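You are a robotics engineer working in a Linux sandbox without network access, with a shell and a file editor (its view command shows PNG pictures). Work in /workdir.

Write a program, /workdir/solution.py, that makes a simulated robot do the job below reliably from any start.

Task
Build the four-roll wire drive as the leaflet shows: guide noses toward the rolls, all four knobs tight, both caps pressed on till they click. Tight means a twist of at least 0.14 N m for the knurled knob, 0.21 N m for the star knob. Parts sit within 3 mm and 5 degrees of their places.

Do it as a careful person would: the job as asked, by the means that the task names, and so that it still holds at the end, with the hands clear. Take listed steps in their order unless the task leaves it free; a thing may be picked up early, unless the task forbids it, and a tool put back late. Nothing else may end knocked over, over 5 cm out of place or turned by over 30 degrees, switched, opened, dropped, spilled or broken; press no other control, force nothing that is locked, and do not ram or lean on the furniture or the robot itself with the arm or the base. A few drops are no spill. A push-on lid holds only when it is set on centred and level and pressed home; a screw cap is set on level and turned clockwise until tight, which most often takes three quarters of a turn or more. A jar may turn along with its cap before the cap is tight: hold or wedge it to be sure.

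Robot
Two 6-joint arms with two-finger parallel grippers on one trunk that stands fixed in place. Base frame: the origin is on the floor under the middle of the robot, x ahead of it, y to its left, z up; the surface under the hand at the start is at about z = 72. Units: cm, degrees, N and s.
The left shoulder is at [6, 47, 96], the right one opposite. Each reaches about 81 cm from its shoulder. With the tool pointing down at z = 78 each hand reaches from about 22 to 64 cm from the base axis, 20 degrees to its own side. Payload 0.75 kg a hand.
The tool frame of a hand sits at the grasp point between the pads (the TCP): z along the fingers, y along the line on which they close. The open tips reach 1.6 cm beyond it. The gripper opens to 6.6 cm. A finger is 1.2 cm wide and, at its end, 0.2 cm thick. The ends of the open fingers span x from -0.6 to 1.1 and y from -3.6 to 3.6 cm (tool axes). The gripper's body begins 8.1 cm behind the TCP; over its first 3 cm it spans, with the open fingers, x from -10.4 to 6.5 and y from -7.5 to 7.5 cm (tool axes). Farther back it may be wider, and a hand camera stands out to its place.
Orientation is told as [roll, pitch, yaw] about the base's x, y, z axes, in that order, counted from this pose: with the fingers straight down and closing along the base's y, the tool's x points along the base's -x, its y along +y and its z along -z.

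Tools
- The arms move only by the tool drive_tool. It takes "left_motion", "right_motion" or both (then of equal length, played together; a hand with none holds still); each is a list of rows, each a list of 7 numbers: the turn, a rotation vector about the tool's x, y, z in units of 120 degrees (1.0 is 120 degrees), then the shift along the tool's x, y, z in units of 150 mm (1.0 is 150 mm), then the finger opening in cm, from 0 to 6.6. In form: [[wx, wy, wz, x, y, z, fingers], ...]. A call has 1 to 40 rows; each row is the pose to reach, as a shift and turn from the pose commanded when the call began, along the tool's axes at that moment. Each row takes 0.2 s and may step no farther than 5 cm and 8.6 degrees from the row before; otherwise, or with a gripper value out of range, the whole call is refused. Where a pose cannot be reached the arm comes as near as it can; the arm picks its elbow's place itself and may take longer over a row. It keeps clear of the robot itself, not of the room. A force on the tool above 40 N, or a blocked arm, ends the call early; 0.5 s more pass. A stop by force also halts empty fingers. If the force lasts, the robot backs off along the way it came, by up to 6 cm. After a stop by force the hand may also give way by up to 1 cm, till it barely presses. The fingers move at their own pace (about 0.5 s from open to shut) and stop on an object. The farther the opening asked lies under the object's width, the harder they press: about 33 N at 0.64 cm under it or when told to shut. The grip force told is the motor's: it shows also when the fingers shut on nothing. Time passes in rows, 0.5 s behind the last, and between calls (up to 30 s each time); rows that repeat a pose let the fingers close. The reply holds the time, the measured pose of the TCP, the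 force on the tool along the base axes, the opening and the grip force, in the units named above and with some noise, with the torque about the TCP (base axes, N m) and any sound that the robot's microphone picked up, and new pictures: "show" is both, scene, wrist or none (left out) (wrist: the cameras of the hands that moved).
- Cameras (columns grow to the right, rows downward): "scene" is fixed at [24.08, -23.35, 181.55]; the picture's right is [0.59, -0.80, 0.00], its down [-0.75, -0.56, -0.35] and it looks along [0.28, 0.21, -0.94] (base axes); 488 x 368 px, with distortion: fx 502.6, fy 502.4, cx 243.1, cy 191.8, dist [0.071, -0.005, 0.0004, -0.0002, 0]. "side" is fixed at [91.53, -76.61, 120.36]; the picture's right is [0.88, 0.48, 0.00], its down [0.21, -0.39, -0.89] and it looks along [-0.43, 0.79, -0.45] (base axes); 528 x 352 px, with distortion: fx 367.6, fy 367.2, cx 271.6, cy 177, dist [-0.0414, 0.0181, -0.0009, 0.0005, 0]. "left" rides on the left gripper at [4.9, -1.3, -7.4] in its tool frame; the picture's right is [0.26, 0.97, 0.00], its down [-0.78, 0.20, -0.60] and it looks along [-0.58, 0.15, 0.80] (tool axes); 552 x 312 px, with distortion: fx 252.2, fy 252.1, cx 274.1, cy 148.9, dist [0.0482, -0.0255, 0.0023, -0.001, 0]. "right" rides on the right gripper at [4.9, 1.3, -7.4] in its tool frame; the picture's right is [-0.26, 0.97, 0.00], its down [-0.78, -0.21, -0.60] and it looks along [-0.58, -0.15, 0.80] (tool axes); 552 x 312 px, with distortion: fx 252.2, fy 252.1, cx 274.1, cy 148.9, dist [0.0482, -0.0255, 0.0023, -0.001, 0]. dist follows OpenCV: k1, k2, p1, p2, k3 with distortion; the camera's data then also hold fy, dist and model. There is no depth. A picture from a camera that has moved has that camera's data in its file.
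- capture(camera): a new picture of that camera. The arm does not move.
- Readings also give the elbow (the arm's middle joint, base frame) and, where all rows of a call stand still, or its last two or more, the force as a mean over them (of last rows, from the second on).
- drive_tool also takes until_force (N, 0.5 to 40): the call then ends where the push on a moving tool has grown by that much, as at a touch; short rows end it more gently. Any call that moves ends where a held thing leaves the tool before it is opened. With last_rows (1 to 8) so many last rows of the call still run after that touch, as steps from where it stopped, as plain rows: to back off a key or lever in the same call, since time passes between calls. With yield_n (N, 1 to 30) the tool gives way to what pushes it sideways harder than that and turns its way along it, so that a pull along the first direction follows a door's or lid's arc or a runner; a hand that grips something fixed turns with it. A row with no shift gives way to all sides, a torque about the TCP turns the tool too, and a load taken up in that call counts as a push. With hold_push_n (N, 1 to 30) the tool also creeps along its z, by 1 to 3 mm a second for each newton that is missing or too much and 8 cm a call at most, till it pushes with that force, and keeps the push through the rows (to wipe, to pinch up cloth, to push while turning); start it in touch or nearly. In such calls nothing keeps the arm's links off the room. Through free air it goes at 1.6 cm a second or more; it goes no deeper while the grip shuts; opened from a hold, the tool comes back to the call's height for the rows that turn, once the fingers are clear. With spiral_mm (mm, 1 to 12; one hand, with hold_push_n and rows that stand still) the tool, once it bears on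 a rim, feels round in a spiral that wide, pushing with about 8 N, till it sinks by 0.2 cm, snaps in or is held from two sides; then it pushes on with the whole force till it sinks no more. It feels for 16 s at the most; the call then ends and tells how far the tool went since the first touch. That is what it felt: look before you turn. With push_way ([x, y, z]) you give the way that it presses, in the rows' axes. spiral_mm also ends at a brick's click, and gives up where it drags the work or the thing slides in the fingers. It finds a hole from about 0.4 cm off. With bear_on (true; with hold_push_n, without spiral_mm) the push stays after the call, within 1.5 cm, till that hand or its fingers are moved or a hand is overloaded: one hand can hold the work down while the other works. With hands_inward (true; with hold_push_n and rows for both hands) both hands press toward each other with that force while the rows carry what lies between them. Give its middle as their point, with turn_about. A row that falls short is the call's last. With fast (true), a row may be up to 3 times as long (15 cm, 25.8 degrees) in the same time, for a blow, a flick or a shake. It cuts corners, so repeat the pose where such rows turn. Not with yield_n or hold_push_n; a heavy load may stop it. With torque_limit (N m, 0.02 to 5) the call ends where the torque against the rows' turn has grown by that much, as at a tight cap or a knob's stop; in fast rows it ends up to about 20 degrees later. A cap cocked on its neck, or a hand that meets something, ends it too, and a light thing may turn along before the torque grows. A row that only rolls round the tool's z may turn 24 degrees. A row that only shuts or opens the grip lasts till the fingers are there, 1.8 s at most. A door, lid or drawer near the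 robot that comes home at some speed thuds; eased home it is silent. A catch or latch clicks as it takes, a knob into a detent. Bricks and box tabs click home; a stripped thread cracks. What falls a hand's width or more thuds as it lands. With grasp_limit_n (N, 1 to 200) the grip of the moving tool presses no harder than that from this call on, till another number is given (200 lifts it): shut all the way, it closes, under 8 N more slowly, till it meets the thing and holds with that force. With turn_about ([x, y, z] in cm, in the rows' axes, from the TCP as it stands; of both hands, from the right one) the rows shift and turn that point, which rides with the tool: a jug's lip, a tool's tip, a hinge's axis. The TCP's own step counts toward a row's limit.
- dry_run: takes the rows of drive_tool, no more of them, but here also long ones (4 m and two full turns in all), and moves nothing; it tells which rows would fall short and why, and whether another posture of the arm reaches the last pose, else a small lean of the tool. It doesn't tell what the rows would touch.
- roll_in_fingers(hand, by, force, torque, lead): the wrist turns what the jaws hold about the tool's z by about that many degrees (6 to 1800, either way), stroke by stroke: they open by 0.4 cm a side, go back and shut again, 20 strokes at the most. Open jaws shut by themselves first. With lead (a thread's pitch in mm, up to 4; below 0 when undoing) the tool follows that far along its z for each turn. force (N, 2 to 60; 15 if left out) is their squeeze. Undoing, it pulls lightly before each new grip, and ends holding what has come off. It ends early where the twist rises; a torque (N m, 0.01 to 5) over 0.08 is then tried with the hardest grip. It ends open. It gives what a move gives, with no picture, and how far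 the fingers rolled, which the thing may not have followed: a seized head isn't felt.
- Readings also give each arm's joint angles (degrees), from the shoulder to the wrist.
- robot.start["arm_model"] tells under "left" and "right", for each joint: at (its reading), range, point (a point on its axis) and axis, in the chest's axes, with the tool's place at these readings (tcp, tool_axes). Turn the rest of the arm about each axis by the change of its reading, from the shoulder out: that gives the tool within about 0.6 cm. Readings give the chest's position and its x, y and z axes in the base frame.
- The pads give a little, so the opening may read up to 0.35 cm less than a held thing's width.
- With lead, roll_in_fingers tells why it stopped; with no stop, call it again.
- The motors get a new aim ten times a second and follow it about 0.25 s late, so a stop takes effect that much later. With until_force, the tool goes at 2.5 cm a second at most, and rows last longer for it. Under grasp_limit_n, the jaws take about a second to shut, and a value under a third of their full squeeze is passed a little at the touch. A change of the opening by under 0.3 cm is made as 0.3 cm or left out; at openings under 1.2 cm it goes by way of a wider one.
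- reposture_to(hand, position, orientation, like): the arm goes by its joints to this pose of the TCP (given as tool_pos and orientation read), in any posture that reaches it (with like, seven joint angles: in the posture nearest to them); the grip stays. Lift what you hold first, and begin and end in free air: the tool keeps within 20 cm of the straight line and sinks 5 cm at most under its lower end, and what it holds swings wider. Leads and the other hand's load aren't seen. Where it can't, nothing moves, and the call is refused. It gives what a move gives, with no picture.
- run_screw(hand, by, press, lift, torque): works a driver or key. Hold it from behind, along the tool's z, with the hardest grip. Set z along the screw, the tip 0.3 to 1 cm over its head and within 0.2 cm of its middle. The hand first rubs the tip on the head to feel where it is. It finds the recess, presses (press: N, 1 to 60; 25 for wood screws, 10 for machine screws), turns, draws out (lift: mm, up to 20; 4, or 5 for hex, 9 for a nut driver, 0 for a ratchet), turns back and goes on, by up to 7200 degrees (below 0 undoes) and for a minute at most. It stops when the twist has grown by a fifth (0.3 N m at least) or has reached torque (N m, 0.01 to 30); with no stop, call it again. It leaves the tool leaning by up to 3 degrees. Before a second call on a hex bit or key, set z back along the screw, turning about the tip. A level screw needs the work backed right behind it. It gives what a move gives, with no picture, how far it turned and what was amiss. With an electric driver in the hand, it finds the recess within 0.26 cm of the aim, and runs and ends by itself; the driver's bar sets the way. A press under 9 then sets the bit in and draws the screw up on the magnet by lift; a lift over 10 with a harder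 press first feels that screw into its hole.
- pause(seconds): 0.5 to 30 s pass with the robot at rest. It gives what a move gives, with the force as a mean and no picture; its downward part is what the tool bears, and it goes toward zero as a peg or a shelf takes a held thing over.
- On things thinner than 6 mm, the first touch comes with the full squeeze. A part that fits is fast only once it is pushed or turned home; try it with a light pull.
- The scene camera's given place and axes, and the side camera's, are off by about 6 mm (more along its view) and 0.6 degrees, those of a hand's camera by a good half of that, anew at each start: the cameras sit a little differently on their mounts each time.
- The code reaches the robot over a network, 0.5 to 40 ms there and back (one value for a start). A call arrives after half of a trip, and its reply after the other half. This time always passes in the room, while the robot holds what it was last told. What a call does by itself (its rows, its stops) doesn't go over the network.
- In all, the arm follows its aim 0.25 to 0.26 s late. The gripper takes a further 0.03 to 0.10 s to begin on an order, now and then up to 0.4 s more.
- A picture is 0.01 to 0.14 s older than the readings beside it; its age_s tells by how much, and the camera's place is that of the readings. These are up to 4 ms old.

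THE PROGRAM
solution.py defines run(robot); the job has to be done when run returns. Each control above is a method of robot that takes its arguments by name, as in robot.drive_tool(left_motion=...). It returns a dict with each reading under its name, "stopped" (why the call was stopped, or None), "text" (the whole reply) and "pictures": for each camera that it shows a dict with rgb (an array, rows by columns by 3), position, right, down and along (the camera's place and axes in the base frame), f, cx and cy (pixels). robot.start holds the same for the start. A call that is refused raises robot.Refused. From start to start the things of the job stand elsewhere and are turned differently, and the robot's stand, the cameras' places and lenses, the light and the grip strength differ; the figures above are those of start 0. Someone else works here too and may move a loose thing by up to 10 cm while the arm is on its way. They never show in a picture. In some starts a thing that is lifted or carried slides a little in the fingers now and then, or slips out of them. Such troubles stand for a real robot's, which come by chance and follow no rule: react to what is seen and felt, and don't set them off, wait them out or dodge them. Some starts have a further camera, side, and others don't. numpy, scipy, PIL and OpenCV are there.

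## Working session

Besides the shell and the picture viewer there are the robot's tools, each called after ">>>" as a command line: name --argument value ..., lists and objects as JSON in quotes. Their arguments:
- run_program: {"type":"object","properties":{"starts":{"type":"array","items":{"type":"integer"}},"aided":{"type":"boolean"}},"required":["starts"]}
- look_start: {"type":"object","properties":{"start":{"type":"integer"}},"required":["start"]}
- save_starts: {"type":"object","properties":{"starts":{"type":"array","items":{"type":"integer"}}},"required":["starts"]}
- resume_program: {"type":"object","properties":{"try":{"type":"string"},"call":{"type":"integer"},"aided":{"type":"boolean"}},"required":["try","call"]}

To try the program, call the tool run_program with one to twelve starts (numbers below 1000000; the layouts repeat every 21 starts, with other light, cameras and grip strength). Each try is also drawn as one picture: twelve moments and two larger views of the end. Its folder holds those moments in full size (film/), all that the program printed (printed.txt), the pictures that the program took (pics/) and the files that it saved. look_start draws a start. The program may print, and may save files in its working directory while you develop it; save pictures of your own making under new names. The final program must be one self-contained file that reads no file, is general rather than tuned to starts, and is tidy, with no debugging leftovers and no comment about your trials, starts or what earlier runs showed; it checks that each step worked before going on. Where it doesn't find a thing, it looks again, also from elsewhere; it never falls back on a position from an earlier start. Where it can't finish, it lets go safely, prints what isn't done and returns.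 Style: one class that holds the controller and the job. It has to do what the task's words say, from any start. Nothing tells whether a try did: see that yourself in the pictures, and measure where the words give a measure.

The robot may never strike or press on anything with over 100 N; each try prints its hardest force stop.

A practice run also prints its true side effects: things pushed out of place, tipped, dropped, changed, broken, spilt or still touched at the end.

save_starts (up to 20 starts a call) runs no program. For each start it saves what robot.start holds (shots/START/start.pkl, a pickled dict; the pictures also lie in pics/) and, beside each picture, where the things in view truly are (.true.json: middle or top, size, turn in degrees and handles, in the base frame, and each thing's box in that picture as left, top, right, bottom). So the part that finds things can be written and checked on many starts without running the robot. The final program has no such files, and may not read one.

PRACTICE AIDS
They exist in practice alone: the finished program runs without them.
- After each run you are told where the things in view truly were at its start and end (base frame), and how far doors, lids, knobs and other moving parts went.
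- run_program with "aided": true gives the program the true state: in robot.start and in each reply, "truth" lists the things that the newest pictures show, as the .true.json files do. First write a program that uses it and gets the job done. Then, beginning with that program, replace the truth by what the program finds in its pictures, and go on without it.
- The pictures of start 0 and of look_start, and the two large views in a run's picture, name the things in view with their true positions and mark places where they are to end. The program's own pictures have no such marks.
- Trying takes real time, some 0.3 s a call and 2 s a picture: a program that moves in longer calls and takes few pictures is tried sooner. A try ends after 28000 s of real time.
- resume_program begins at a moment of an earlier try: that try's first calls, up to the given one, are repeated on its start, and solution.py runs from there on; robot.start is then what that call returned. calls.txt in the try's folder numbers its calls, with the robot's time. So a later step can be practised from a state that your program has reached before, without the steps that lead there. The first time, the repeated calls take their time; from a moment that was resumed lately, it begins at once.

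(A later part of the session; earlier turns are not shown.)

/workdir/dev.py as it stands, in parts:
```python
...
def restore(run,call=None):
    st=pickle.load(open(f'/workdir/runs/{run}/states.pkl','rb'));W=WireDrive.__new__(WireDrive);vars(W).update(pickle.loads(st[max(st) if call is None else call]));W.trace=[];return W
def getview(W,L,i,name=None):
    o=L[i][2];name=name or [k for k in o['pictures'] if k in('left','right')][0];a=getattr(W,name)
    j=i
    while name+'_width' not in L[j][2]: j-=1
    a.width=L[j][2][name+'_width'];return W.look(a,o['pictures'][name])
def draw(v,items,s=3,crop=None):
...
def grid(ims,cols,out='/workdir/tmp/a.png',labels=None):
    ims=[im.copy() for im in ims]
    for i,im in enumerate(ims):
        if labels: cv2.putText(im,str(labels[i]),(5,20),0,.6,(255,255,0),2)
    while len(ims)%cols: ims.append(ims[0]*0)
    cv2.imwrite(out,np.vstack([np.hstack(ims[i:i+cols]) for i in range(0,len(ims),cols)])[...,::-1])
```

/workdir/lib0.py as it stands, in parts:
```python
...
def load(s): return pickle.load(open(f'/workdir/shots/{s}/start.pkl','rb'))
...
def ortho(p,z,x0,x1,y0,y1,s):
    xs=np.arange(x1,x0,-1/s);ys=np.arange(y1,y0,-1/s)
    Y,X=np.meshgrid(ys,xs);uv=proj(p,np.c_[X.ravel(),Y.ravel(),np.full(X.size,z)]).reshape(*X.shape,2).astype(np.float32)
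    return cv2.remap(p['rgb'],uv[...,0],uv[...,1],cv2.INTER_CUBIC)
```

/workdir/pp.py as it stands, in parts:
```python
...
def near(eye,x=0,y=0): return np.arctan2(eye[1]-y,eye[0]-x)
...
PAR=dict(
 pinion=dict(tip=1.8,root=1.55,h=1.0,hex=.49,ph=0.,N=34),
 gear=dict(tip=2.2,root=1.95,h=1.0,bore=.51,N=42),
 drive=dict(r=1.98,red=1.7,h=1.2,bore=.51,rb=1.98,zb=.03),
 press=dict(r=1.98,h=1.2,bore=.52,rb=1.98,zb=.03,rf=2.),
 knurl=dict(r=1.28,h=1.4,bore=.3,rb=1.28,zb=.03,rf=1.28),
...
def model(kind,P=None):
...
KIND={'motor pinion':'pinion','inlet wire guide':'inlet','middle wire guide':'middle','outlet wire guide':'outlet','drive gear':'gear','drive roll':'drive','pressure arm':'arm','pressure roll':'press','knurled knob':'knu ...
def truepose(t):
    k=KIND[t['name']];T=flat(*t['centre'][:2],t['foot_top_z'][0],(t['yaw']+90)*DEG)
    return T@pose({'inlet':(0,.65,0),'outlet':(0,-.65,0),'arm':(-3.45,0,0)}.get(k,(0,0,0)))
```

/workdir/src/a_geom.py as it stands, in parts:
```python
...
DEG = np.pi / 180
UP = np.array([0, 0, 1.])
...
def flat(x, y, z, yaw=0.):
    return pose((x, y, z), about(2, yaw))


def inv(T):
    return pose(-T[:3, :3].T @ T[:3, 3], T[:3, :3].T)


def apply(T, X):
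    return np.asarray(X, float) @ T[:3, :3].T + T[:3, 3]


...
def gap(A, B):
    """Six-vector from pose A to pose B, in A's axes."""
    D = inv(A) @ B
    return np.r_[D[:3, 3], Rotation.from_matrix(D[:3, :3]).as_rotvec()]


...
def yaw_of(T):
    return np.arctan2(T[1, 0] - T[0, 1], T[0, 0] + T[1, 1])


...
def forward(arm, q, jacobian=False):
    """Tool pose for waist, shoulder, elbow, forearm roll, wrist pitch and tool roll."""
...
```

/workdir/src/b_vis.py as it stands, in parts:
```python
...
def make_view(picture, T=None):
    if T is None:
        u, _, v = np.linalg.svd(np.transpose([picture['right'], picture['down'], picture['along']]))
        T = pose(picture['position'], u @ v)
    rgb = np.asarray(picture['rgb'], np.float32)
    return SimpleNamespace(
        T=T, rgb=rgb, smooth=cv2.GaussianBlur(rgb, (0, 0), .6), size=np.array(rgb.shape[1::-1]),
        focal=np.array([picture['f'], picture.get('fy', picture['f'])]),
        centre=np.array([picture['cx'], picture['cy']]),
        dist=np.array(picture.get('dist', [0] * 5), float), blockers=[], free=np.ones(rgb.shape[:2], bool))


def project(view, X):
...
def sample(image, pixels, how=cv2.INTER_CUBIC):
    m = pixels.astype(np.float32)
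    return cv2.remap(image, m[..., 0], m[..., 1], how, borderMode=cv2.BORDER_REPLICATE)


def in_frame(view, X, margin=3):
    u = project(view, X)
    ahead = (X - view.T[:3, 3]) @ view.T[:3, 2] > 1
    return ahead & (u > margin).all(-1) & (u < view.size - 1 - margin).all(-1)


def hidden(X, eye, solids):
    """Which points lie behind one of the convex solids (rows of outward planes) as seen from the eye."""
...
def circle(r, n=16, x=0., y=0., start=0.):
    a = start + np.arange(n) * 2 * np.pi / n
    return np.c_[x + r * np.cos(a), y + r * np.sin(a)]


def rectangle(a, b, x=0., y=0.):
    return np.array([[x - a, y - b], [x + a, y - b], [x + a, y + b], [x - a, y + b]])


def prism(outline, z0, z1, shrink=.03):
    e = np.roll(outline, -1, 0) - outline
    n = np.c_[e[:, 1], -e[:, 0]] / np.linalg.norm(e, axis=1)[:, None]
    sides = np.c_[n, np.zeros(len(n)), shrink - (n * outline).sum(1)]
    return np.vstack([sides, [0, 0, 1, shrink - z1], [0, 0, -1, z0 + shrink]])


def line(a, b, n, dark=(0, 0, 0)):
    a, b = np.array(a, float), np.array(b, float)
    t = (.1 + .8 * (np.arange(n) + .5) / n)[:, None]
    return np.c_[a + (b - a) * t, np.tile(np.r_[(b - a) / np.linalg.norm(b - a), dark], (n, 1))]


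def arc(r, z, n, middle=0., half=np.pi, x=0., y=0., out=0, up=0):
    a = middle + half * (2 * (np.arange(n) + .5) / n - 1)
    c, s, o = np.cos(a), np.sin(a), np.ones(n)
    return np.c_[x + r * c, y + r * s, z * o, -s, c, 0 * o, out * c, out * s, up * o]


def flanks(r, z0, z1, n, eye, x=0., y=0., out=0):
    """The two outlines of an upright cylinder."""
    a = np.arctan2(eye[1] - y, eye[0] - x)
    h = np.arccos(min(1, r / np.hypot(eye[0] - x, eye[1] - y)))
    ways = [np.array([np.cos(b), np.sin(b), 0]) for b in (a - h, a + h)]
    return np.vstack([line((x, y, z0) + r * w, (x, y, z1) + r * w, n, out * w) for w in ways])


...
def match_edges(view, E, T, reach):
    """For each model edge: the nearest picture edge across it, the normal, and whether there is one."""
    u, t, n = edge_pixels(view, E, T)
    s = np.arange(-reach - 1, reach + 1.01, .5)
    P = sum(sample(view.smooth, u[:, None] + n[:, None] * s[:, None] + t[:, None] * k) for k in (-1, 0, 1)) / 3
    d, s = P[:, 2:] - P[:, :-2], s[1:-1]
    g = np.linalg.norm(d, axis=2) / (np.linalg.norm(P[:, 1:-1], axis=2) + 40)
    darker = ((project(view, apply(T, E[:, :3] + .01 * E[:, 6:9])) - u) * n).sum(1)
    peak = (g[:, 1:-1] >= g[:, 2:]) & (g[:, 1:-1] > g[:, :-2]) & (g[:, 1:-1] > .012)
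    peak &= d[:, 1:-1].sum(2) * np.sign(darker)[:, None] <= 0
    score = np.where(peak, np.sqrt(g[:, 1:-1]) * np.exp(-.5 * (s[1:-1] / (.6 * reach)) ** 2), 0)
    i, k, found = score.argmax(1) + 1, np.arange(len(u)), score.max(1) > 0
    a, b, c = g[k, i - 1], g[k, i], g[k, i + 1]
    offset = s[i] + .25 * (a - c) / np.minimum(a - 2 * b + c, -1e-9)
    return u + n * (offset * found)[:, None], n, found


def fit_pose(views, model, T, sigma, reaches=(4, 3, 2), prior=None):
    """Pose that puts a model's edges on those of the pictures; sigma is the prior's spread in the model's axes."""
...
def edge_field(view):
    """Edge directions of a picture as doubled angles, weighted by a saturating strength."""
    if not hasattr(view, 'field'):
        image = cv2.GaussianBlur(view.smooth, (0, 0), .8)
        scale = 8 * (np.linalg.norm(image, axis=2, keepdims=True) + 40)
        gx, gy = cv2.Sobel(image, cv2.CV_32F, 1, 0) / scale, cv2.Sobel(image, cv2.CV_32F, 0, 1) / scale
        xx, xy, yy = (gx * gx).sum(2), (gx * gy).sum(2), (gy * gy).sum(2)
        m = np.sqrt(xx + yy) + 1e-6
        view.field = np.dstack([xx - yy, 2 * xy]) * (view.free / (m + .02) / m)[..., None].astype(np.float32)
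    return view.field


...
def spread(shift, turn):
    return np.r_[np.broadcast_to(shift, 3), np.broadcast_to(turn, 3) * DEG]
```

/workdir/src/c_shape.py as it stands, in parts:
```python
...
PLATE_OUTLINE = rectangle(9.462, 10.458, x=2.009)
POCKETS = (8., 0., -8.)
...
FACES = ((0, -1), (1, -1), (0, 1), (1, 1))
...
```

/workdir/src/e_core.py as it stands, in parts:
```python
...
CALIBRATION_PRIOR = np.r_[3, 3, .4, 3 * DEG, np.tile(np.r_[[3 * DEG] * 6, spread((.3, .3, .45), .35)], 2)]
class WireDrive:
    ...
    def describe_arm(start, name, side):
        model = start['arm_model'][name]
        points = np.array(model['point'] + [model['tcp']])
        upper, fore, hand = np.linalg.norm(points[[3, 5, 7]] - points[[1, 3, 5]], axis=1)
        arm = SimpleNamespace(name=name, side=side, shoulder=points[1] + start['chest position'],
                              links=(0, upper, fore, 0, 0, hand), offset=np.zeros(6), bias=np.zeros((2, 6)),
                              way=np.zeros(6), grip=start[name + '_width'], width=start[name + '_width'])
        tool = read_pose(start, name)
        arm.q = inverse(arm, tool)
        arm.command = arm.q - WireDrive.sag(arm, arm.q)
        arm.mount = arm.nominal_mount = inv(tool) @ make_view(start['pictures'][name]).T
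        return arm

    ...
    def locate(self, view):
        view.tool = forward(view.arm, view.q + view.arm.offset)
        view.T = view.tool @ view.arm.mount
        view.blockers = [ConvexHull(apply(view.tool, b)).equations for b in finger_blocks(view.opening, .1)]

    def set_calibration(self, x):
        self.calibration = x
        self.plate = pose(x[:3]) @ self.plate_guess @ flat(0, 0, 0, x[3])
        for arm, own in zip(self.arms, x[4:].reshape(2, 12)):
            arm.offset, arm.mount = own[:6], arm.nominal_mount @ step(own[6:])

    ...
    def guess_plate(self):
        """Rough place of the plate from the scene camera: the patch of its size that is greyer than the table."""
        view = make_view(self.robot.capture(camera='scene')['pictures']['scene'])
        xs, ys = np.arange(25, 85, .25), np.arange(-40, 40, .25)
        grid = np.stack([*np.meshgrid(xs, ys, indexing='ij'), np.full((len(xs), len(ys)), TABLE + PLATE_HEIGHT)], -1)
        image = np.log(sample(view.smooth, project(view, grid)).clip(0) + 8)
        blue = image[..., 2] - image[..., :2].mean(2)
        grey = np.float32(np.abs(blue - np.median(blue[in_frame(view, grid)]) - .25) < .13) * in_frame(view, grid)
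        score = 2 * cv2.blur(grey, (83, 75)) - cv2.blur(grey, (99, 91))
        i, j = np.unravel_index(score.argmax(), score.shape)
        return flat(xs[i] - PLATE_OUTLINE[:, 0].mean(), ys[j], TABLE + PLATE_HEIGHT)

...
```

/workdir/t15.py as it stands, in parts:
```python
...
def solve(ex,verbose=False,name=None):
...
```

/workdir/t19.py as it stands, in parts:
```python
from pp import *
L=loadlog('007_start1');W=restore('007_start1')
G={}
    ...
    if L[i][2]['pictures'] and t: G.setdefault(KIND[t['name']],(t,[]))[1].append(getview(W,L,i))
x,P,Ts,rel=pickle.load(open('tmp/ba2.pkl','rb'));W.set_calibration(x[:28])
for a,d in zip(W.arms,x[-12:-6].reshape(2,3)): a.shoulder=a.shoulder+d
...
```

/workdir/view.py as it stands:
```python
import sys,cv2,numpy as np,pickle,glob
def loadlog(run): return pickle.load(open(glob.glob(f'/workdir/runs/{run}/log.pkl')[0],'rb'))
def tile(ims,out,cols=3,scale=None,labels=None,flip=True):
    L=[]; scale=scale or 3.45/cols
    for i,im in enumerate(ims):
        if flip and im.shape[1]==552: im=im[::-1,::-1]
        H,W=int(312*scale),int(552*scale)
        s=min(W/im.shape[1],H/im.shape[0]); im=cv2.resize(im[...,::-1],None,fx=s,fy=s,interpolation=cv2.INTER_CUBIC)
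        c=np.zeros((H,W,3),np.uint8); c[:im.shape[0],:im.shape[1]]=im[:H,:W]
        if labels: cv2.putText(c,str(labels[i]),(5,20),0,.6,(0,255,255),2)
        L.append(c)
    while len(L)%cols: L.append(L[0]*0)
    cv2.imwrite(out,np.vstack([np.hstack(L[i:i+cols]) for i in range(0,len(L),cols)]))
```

```bash
cd /workdir; cp -r src old/src_v1; python - <<'E'
s=open('src/b_vis.py').read()
s=s.replace("""T=T, rgb=rgb, smooth=cv2.GaussianBlur(rgb, (0, 0), .6), size=np.array(rgb.shape[1::-1]),""",
"""T=T, rgb=rgb, light=cv2.GaussianBlur((rgb / 255) ** 2.2, (0, 0), .6), size=np.array(rgb.shape[1::-1]),""")
a=s.index("    P = sum(sample(view.smooth");b=s.index("    a, b, c = g[k, i - 1]")
s=s[:a]+'''    P = sum(sample(view.light, u[:, None] + n[:, None] * s[:, None] + t[:, None] * k) for k in (-1, 0, 1)) / 3
    d, s = P[:, 2:] - P[:, :-2], s[1:-1]
    g = np.linalg.norm(d, axis=2)
    contrast = (g / (np.linalg.norm(P[:, 1:-1], axis=2) + .04))[:, 1:-1]
    darker = ((project(view, apply(T, E[:, :3] + .01 * E[:, 6:9])) - u) * n).sum(1)
    peak = (g[:, 1:-1] >= g[:, 2:]) & (g[:, 1:-1] > g[:, :-2]) & (contrast > .026)
    peak &= d[:, 1:-1].sum(2) * np.sign(darker)[:, None] <= 0
    score = np.where(peak, np.sqrt(contrast) * np.exp(-.5 * (s[1:-1] / (.6 * reach)) ** 2), 0)
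    i, k, found = score.argmax(1) + 1, np.arange(len(u)), score.max(1) > 0
'''+s[b:]
s=s.replace("image = cv2.GaussianBlur(view.smooth, (0, 0), .8)","image = cv2.GaussianBlur(view.rgb, (0, 0), 1.)")
open('src/b_vis.py','w').write(s)
s=open('src/e_core.py').read()
s=s.replace("sample(view.smooth, project(view, grid))","sample(cv2.GaussianBlur(view.rgb, (0, 0), .6), project(view, grid))")
open('src/e_core.py','w').write(s)
E
cat > t20.py <<'E'
from pp import *
L=loadlog('007_start1');W=restore('007_start1')
G={}
for i in range(100,len(L)):
    t=L[i][3]['note']
    if L[i][2]['pictures'] and t: G.setdefault(KIND[t['name']],(t,[]))[1].append(getview(W,L,i))
x,P,Ts,rel=pickle.load(open('tmp/ba2.pkl','rb'));SH=[a.shoulder.copy() for a in W.arms]
V=[(k,v) for k,(t,Vs) in G.items() for v in Vs]
pv=[getview(W,L,i) for i in range(1,100) if L[i][2]['pictures'] and any(k in L[i][2]['pictures'] for k in('left','right'))];print(len(pv))
V+=[('plate',v) for v in pv]+[('plate',v) for k,v in V if k in('gear','pinion','arm','star')]
V+=[('finger',SimpleNamespace(**{**vars(v),'blockers':[]})) for v in pv[:12]+[v for k,v in V[:50:4]]]
PAR.update(P)
for k in('gear','drive','press'): PAR[k]['bore']=.52
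PAR['pinion']['bore']=.42;PAR['knurl']['bore']=.32;PAR['press'].update(h=1.17,zb=.03);PAR['arm'].update(pr=.33,sr=.42);PAR['cap'].update(z1=1.2,zb=.02)
PAR['plate']=dict(ox=2.009,oa=9.462,ob=10.458,zt=-.116,zb=-.919,pa=.917,pb=1.416,ia=.647,ib=1.146,ph=.42,py=8.,ly=3.6,mx=-3.763,sx=-2.034,px=5.61,tx=8.914,sr=.485,sh=2.213,tr=.279,th=3.148,pr=.283,pH=1.371,ur=.294,uh=2.105,hf=.459,ht=.369,hh=1.386,c1=.05,c2=.07)
PAR['finger']=dict(x0=-.196,y0=.004,z=1.6,x1=-2.001,y1=.499,x2=.75,y2=.227,x3=1.427,y3=1.63)
def plate(g,eye):
    O=rectangle(g.oa,g.ob,x=g.ox);E,solids=[],[prism(O,-.92,-.13)]
    for i,(axis,sign) in enumerate(FACES):
        a,b=O[i-1],O[i];z=g.zb if (eye[axis]-PLATE_OUTLINE[i-1][axis])*sign>0 else g.zt
        E.append(line((*a,z),(*b,z),14))
    for y0 in POCKETS:
        y=np.sign(y0)*g.py;outer,inner=rectangle(g.pa,g.pb,y=y),rectangle(g.ia,g.ib,y=y)
        for i,(axis,sign) in enumerate(FACES):
            facing=(eye[axis]-rectangle(.9,1.4,y=y0)[i,axis])*sign/np.linalg.norm(eye-(0,y0,0))
            if abs(facing)>.25:
                wall=outer if facing>0 else inner
                E+=[line((*wall[i-1],z),(*wall[i],z),4-i%2,dark) for z,dark in((0,UP),(g.ph,-UP))]
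        for sign in(-1,1):
            solids.append(prism(rectangle((g.pa-g.ia)/2,g.pb,sign*(g.pa+g.ia)/2,y),0,g.ph,.04));solids.append(prism(rectangle(g.pa,(g.pb-g.ib)/2,0,y+sign*(g.pb+g.ib)/2),0,g.ph,.04))
    for y in(g.ly,-g.ly):
      for x,r,z0,z1,plain in((g.sx,g.sr,0,g.sh,1),(g.sx,g.tr,g.sh,g.th,1),(g.px,g.pr,0,g.pH,1),(g.tx,g.ur,0,g.uh,0)):
        nr=np.arctan2(eye[1]-y,eye[0]-x);solids.append(prism(circle(r,16,x,y),z0,z1,.02));E.append(flanks(r,z0,z1,4,eye,x,y))
        if z0==0: E.append(arc(r,0,3,nr,1,x,y,up=plain))
        E.append(arc(r,z1-g.c1,3,nr,1,x,y,up=-1) if r>.4 else arc(r-g.c2,z1,3,nr+np.pi,.9,x,y,up=plain))
    foot,top=circle(g.hf,6,g.mx),circle(g.ht,6,g.mx);solids.append(prism(foot,0,g.hh-.05,.02))
    for i in range(6): E+=[line((*foot[i-1],0),(*foot[i],0),1),line((*top[i-1],g.hh),(*top[i],g.hh),1),line((*foot[i],0),(*foot[i],g.hh-.1),3)]
    return np.vstack(E),solids
def finger(g,opening):
    E=[]
    for side in(-1,1):
        for a,b,n,dark in(((g.x0,g.y0,g.z),(g.x1,g.y1,g.z-5),14,(1,1,0)),((g.x0,g.y0,g.z),(g.x2,g.y0,g.z),6,(0,1,0)),((g.x2,g.y2,g.z),(g.x3,g.y3,g.z-3.3),14,(-1,-1,0))):
            a,b=np.add([a,b],(0,opening/2,0))*(1,side,1);E.append(line(a,b,n,np.multiply(dark,(1,side,1))))
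    return np.vstack(E),[]
def mod(k,P,v=None):
    if k in('pinion','gear'): return lambda eye:(np.vstack([arc(P['bore'],P['h'],24,out=-1),arc(P['R'],P['h'],24,near(eye)+np.pi,1.9)]),[])
    if k=='plate': return lambda eye:plate(SimpleNamespace(**P),eye)
    if k=='finger': return lambda eye:finger(SimpleNamespace(**P),v.opening)
    return model(k,P)
fam=lambda k:{'inlet':'guide','outlet':'guide','middle':'guide'}.get(k,k)
names=[(f,p) for f in PAR for p in PAR[f]];p0=np.array([PAR[f][p] for f,p in names],float)
ps=np.array([.01 if n==('finger','z') else .1 for n in names])
def pars(p):
    D={}
    for (f,n),x in zip(names,p): D.setdefault(f,{})[n]=x
    return D
kinds=list(G);T0={k:truepose(G[k][0]) for k in kinds};nk=3*len(kinds)
T0['star']=Ts['star']@inv(flat(*x[28+3*kinds.index('star'):][:2],0,0));x[28+3*kinds.index('star')+2]=0
x=np.r_[x[:28],x[-12:-6],x[28:28+nk],p0];nc=34
def unpack(x):
    W.set_calibration(x[:28]);P=pars(x[nc+nk:])
    for a,s0,d in zip(W.arms,SH,x[28:34].reshape(2,3)): a.shoulder=s0+d
    Ts={k:T0[k]@flat(*x[nc+3*i:nc+3*i+2],0,x[nc+3*i+2]) for i,k in enumerate(kinds)};Ts['plate']=W.plate
    return P,Ts
for it in range(4):
    P,Ts=unpack(x);C=[]
    for j,(k,v) in enumerate(V):
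        m=mod(k,P[fam(k)],v);W.locate(v)
        if k=='finger': v.blockers=[]
        T=v.tool if k=='finger' else Ts[k]
        f=fit_pose([v],m,T,spread(.1,.2),(4,3,2) if it==0 else (2,))
        eye=apply(inv(f.T),v.T[:3,3]);E,S=m(eye);X=apply(f.T,E[:,:3]);mask=in_frame(v,X)&~hidden(E[:,:3],eye,S)&~hidden(X,v.T[:3,3],v.blockers)
        if mask.sum()<20: C.append(None);continue
        u,n,found=match_edges(v,E[mask],f.T,2);C.append((eye,mask,u,n,found,f.share))
    cache={}
    def res(x,split=False):
        P,Ts=unpack(x);out=[x[:nc]/np.r_[CALIBRATION_PRIOR,[.7]*6],x[nc:nc+nk]/np.hstack([[.035,.035,(.4 if k in('arm','inlet','outlet','middle') else 10)*DEG] for k in kinds]),(x[nc+nk:]-p0)/ps]
        for j,((k,v),c) in enumerate(zip(V,C)):
            if c is None: continue
            eye,mask,u,n,found,_=c
            tool=forward(v.arm,v.q+v.arm.offset);v.T=tool@v.arm.mount
            key=(j,tuple(P[fam(k)].values()))
            if key not in cache: cache[key]=mod(k,P[fam(k)],v)(eye)[0]
            E=cache[key][mask]
            e=((project(v,apply(tool if k=='finger' else Ts[k],E[:,:3]))-u)*n).sum(1)*found
            A=n*found[:,None];s=np.linalg.solve(A.T@A+np.eye(2)*.5,A.T@e);e=e-A@s
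            out.append(np.r_[e/.5/(1+(e/.4)**2)**.25,s/.5])
        return out if split else np.hstack(out)
    x=least_squares(res,x,x_scale=np.r_[CALIBRATION_PRIOR,np.full(len(x)-28,.05)],max_nfev=5).x
    r=res(x,True);print(it,[round(a@a) for a in r[:3]],{k:round(np.mean([c[5] for c,(kk,v) in zip(C,V) if c and kk==k]),2) for k in kinds+['plate','finger']})
P,Ts=unpack(x)
print('plate',W.plate[:3,3],yaw_of(W.plate)/DEG,x[28:34])
for a in W.arms: print(a.offset/DEG,gap(a.nominal_mount,a.mount)*[1,1,1,57,57,57])
Vc=[kv for kv,c in zip(V,C) if c]
for i,k in enumerate(kinds+['plate','finger']): print(k,x[nc+3*i:nc+3*i+3]*[1,1,57],[(a[-2:]*.5).round(1).tolist() for a,(kk,v) in zip(r[3:],Vc) if kk==k])
for f in P: print(f,{n:round(float(a),3) for n,a in P[f].items()})
pickle.dump((x,P,Ts),open('tmp/ba3.pkl','wb'))
E
time python t20.py
```

```text
12
0 [14, 24, 12] {'pinion': np.float64(0.92), 'inlet': np.float64(0.75), 'middle': np.float64(0.78), 'outlet': np.float64(0.82), 'gear': np.float64(0.97), 'drive': np.float64(0.95), 'arm': np.float64(0.96), 'press': np.float64(0.88), 'knurl': np.float64(0.91), 'star': np.float64(0.87), 'cap': np.float64(0.97), 'plate': np.float64(0.81), 'finger': np.float64(0.95)}
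1 [14, 25, 13] {'pinion': np.float64(0.97), 'inlet': np.float64(0.82), 'middle': np.float64(0.85), 'outlet': np.float64(0.83), 'gear': np.float64(0.98), 'drive': np.float64(0.97), 'arm': np.float64(0.97), 'press': np.float64(0.86), 'knurl': np.float64(0.92), 'star': np.float64(0.93), 'cap': np.float64(0.96), 'plate': np.float64(0.84), 'finger': np.float64(0.95)}
2 [14, 24, 13] {'pinion': np.float64(0.97), 'inlet': np.float64(0.83), 'middle': np.float64(0.86), 'outlet': np.float64(0.8), 'gear': np.float64(0.98), 'drive': np.float64(0.96), 'arm': np.float64(0.97), 'press': np.float64(0.86), 'knurl': np.float64(0.92), 'star': np.float64(0.93), 'cap': np.float64(0.96), 'plate': np.float64(0.84), 'finger': np.float64(0.95)}
3 [14, 23, 14] {'pinion': np.float64(0.97), 'inlet': np.float64(0.84), 'middle': np.float64(0.87), 'outlet': np.float64(0.8), 'gear': np.float64(0.98), 'drive': np.float64(0.96), 'arm': np.float64(0.97), 'press': np.float64(0.85), 'knurl': np.float64(0.92), 'star': np.float64(0.93), 'cap': np.float64(0.96), 'plate': np.float64(0.84), 'finger': np.float64(0.95)}
plate [53.97 -4.50 77.43] 0.19931282154734956 [-1.26  0.30 -0.12 -0.08 -0.09 -0.12]
[ 0.82  0.24 -0.61 -2.67 -2.73 -3.79] [ 0.24  0.29 -0.10 -0.08  0.38 -0.09]
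[-1.02 -0.03 -0.34  2.74  0.77 -0.40] [-0.05  0.19  0.38 -0.22  0.15  0.37]
pinion [ 0.00 -0.06  0.35] [[0.3, -0.0], [0.6, -0.2], [0.4, -0.1], [-0.6, 0.1], [0.5, -0.1]]
inlet [ 0.01  0.03 -0.49] [[0.1, -0.7], [-0.1, 0.5], [-0.4, 0.2], [0.2, 0.4]]
middle [-0.03  0.05  0.13] [[0.0, -0.1], [0.0, 0.2], [-0.5, -0.4], [-0.5, 0.2], [-0.2, 0.2]]
outlet [ 0.00 -0.01  0.05] [[-0.3, -0.0], [0.6, -0.3], [0.2, -0.4], [-0.3, 1.0], [-0.7, 0.3]]
gear [-0.00  0.00 -0.20] [[0.1, -0.1], [-0.0, 0.3], [-0.1, 0.3], [-0.2, 0.2], [0.3, -0.1]]
drive [-0.02  0.01 -0.07] [[0.3, -0.5], [0.0, 0.3], [0.2, 0.3], [0.2, 0.2]]
arm [ 0.00  0.06 -0.60] [[0.1, -0.0], [0.5, 0.2], [-0.3, -0.5], [-0.1, 0.2]]
press [-0.01 -0.02  0.13] [[0.3, 0.2], [0.2, 0.1], [0.1, -0.6], [-0.2, 0.2]]
knurl [ 0.01  0.06 -0.09] [[0.1, -0.2], [-0.2, -0.0], [-0.2, -0.0], [-0.4, 0.3], [-0.2, -0.2]]
star [ 0.03 -0.07 -0.12] [[0.0, -0.2], [0.8, 0.0], [-0.0, -0.4], [0.2, 0.2], [0.0, 0.1]]
cap [-0.01 -0.04 -0.03] [[0.0, -0.2], [0.2, -0.1], [0.1, -0.1], [0.2, 0.1]]
plate [ 0.43  1.76 53.89] [[-0.1, -0.1], [-0.2, 0.1], [-0.2, 0.2], [-0.4, 0.2], [0.3, -0.1], [0.1, -0.3], [0.4, 0.0], [0.5, -0.1], [0.0, -0.2], [0.7, -0.3], [0.4, 0.3], [1.0, -0.1], [-0.2, -0.6], [0.3, -0.1], [-0.2, 0.2], [-0.6, 0.1], [0.1, -0.2], [-0.4, -0.0], [-0.5, 0.1], [-0.5, 0.1], [0.1, -0.5], [0.3, 0.2], [-0.0, 0.1], [0.1, -0.0], [0.7, -0.5], [-0.3, -0.6]]
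finger [ 0.52  2.26 54.02] [[-0.3, 0.1], [-0.2, 0.2], [-0.2, 0.1], [-0.2, 0.2], [-0.2, 0.1], [-0.2, 0.0], [-0.0, 0.0], [0.0, -0.0], [-0.0, -0.0], [-0.0, -0.1], [-0.0, 0.0], [0.0, -0.0], [0.1, -0.0], [0.0, -0.1], [-0.0, -0.0], [-0.0, -0.0], [-0.1, -0.1], [0.1, 0.0], [-0.0, -0.1], [-0.2, 0.1], [-0.2, 0.1], [-0.0, -0.0], [0.0, -0.0], [-0.2, 0.1], [-0.2, 0.1]]
pinion {'bore': 0.432, 'R': 1.757, 'h': 0.945}
gear {'bore': 0.516, 'R': 2.258, 'h': 0.948}
drive {'r': 1.932, 'red': 1.677, 'h': 1.177, 'bore': 0.516, 'rb': 2.022, 'zb': 0.041}
press {'r': 1.942, 'h': 1.097, 'bore': 0.518, 'rb': 1.991, 'zb': -0.068, 'rf': 1.913}
knurl {'r': 1.207, 'h': 1.342, 'bore': 0.311, 'rb': 1.248, 'zb': -0.039, 'rf': 1.301}
star {'h': 2.025, 'bore': 0.387, 'ring': 0.56, 'r': 1.579, 'amp': 0.115, 'z1': 1.933, 'z0': 0.918, 'hub': 0.936}
cap {'r': 0.898, 'z1': 1.279, 'rb': 0.895, 'zb': 0.063, 'rf': 0.893}
guide {'a': 0.57, 'b': 1.105, 'h': 2.54, 'zb': 0.007, 'nz': 1.589, 'r0': 0.502, 'r1': 0.21, 'ny': 2.408}
arm {'x0': -1.091, 'x1': 7.964, 'b': 1.083, 'h': 0.958, 'zb': -0.042, 'px': 3.539, 'pr': 0.345, 'sx': 6.73, 'sr': 0.446, 'ar': 0.488, 'ah': 2.05, 'tr': 0.354, 'th': 2.902}
plate {'ox': 2.024, 'oa': 9.427, 'ob': 10.43, 'zt': -0.089, 'zb': -0.875, 'pa': 0.924, 'pb': 1.446, 'ia': 0.644, 'ib': 1.132, 'ph': 0.518, 'py': 7.985, 'ly': 3.594, 'mx': -3.742, 'sx': -2.001, 'px': 5.632, 'tx': 8.826, 'sr': 0.5, 'sh': 2.226, 'tr': 0.268, 'th': 3.128, 'pr': 0.303, 'pH': 1.355, 'ur': 0.348, 'uh': 2.105, 'hf': 0.475, 'ht': 0.343, 'hh': 1.388, 'c1': 0.032, 'c2': 0.073}
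finger {'x0': -0.189, 'y0': -0.005, 'z': 1.603, 'x1': -1.915, 'y1': 0.454, 'x2': 0.772, 'y2': 0.339, 'x3': 1.468, 'y3': 1.642}
real	1m27.441s
user	1m30.901s
sys	0m0.379s
```

```bash
cd /workdir; cat lib0.py; cat > t21.py <<'E'
from dev import *
ims=[]
for s in range(21):
    st=pickle.load(open(f'shots/{s}/start.pkl','rb'));im=np.asarray(st['pictures']['scene']['rgb']).astype(float)
    im=(im*150/np.median(im[...,0])).clip(0,255).astype(np.uint8);ims.append(cv2.resize(im,None,fx=.8,fy=.8,interpolation=cv2.INTER_AREA))
grid(ims,5,labels=range(21))
E
rm -f tmp/a.png; python t21.py
```

```text
import pickle, numpy as np, cv2
def load(s): return pickle.load(open(f'/workdir/shots/{s}/start.pkl','rb'))
def K(p): return np.array([[p['f'],0,p['cx']],[0,p['fy'],p['cy']],[0,0,1.]])
def Rc(p): return np.array([p['right'],p['down'],p['along']],float)
def ray(p,uv):
    uv=np.array(uv,float).reshape(-1,1,2)
    n=cv2.undistortPoints(uv,K(p),np.array(p['dist'],float)).reshape(-1,2)
    return np.c_[n,np.ones(len(n))]@Rc(p)
def onz(p,uv,z):
    d=ray(p,uv); o=np.array(p['position']); return o+d*((z-o[2])/d[:,2])[:,None]
def proj(p,X):
    X=(np.array(X,float).reshape(-1,3)-p['position'])@Rc(p).T
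    return cv2.projectPoints(X,np.zeros(3),np.zeros(3),K(p),np.array(p['dist'],float))[0].reshape(-1,2)
def tri(ps,uvs):
    A=np.zeros((3,3));b=np.zeros(3)
    for p,uv in zip(ps,uvs):
        d=ray(p,uv)[0];d/=np.linalg.norm(d);M=np.eye(3)-np.outer(d,d);A+=M;b+=M@p['position']
    return np.linalg.solve(A,b)
def ortho(p,z,x0,x1,y0,y1,s):
    xs=np.arange(x1,x0,-1/s);ys=np.arange(y1,y0,-1/s)
    Y,X=np.meshgrid(ys,xs);uv=proj(p,np.c_[X.ravel(),Y.ravel(),np.full(X.size,z)]).reshape(*X.shape,2).astype(np.float32)
    return cv2.remap(p['rgb'],uv[...,0],uv[...,1],cv2.INTER_CUBIC)
```

View /workdir/tmp/a.png

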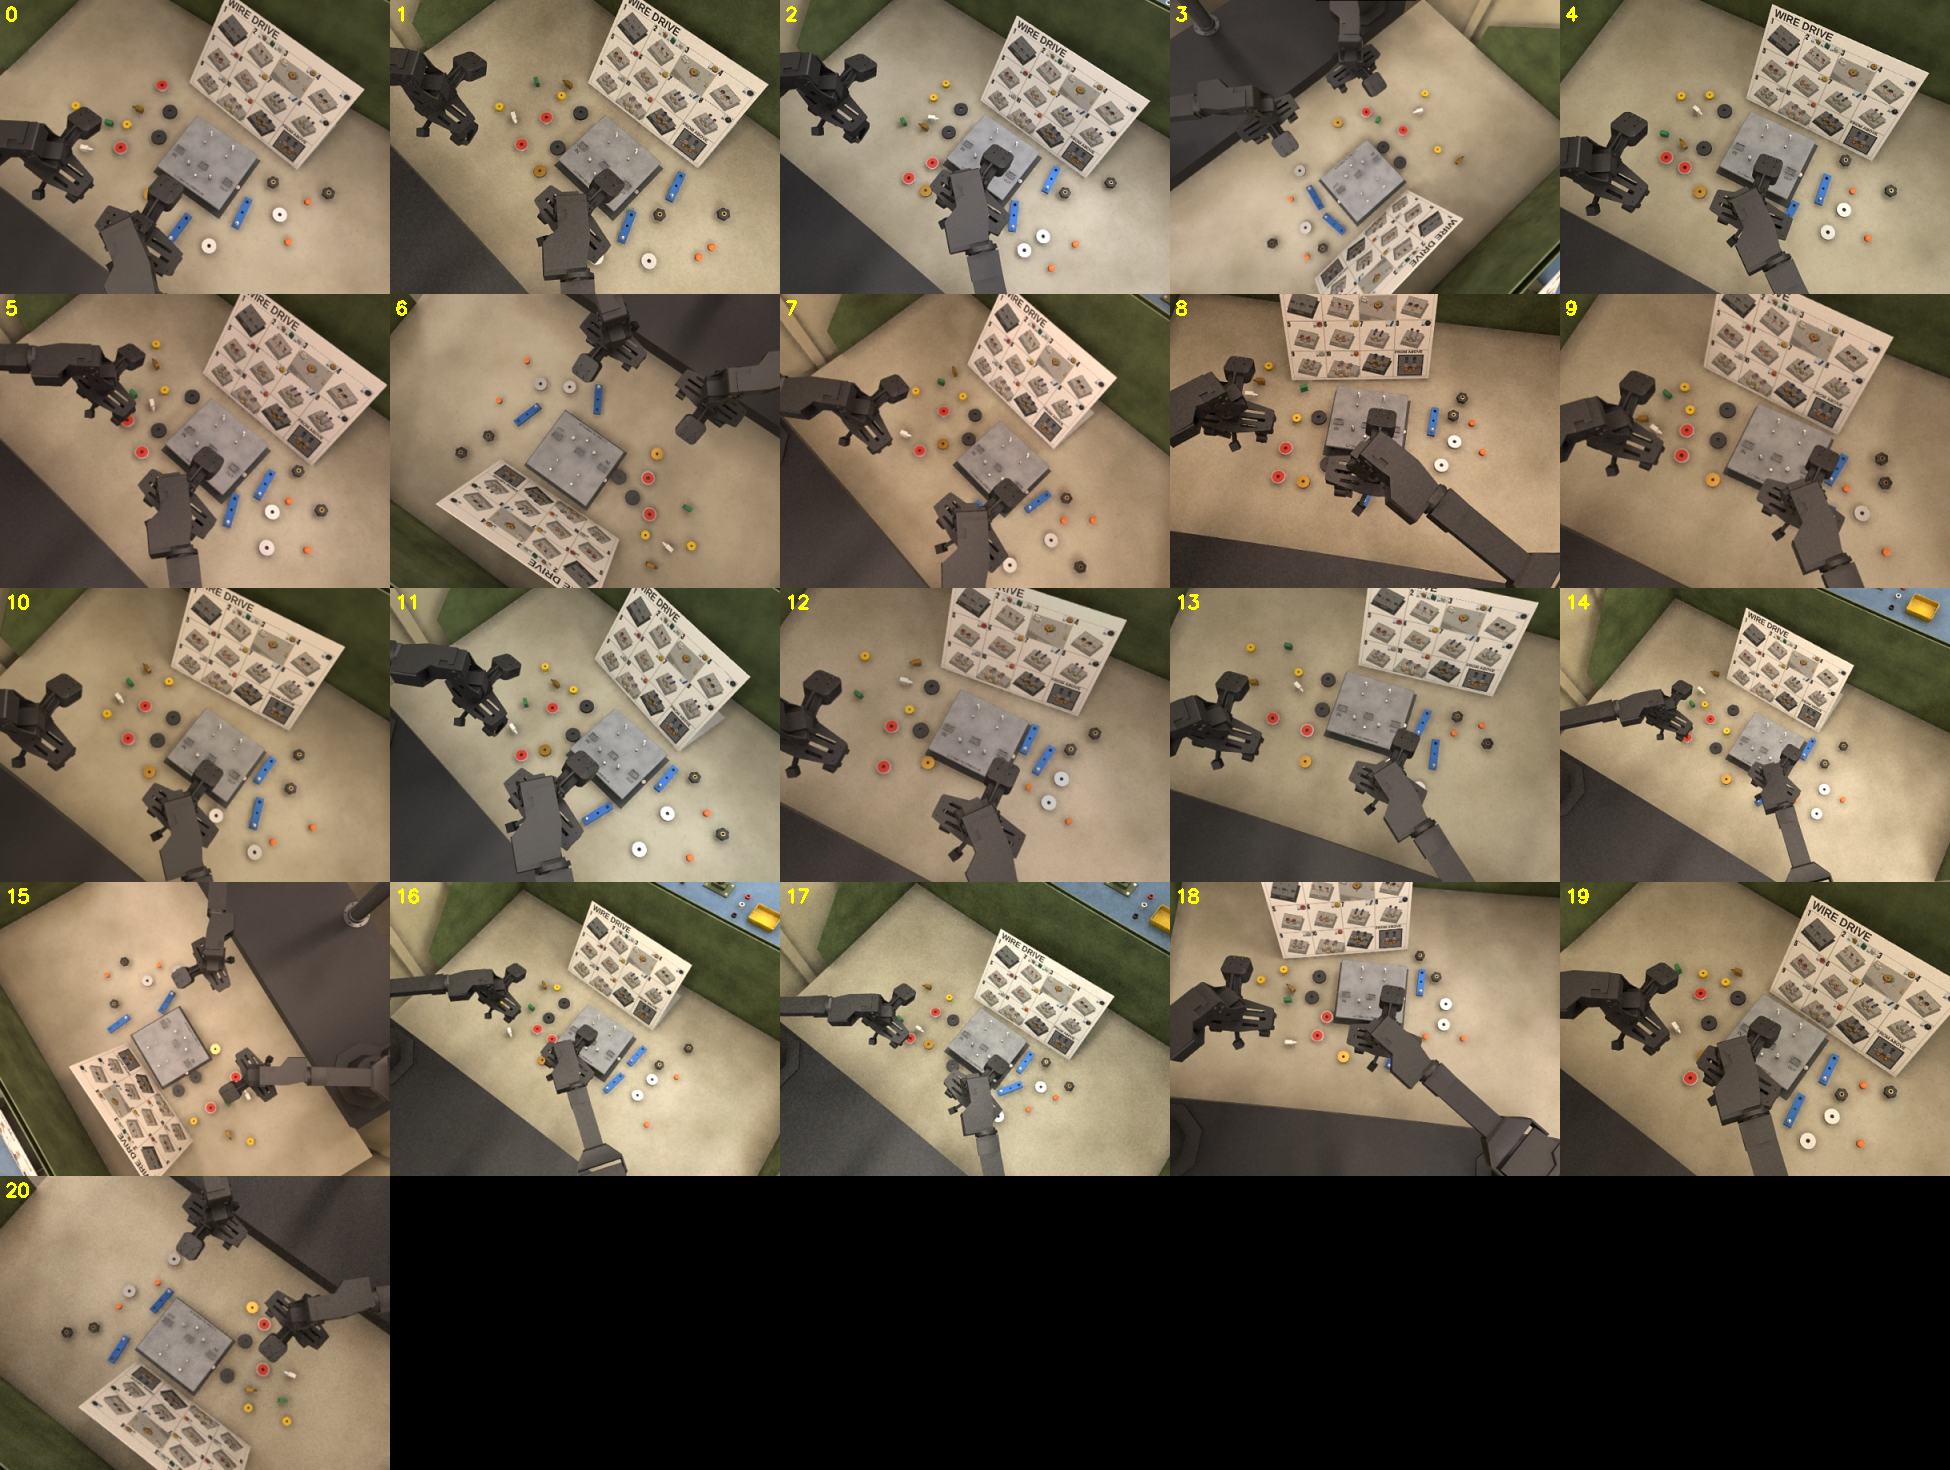

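```bash
cd /workdir; cat > t22.py <<'E'
from dev import *
import lib0
ims=[]
for s in range(21):
    st=lib0.load(s);p=st['pictures']['scene'];im=lib0.ortho(p,72,55,95,-40,40,6).astype(float)
    im=(im*150/np.median(np.asarray(p['rgb'])[...,0])).clip(0,255).astype(np.uint8)
    for x in (65,70,75): cv2.line(im,(0,(95-x)*6),(480,(95-x)*6),(255,0,0),1)
    for y in (-30,-20,-10,0,10,20,30): cv2.line(im,((40-y)*6,0),((40-y)*6,240),(0,0,255),1)
    ims.append(im)
grid(ims,4,labels=range(21))
L=loadlog('007_start1');W=restore('007_start1')
x,P,Ts=pickle.load(open('tmp/ba3.pkl','rb'));W.set_calibration(x[:28])
for a,d in zip(W.arms,x[28:34].reshape(2,3)): a.shoulder=a.shoulder+d
V=[getview(W,L,i) for i in range(1,len(L)) if L[i][2]['pictures'] and any(k in L[i][2]['pictures'] for k in('left','right'))]
def m(eye):
    O=rectangle(9.5,10.5,x=2.);return np.vstack([line((*O[i-1],z),(*O[i],z),30) for i in range(4) for z in(-5.42,)]),[]
grid([draw(V[i],[(m,W.plate,(0,255,255))],2) for i in (13,15,32,34,41,42)],2,'tmp/b.png')
E
rm -f tmp/a.png tmp/b.png; python t22.py
```

```text
(no output)
```

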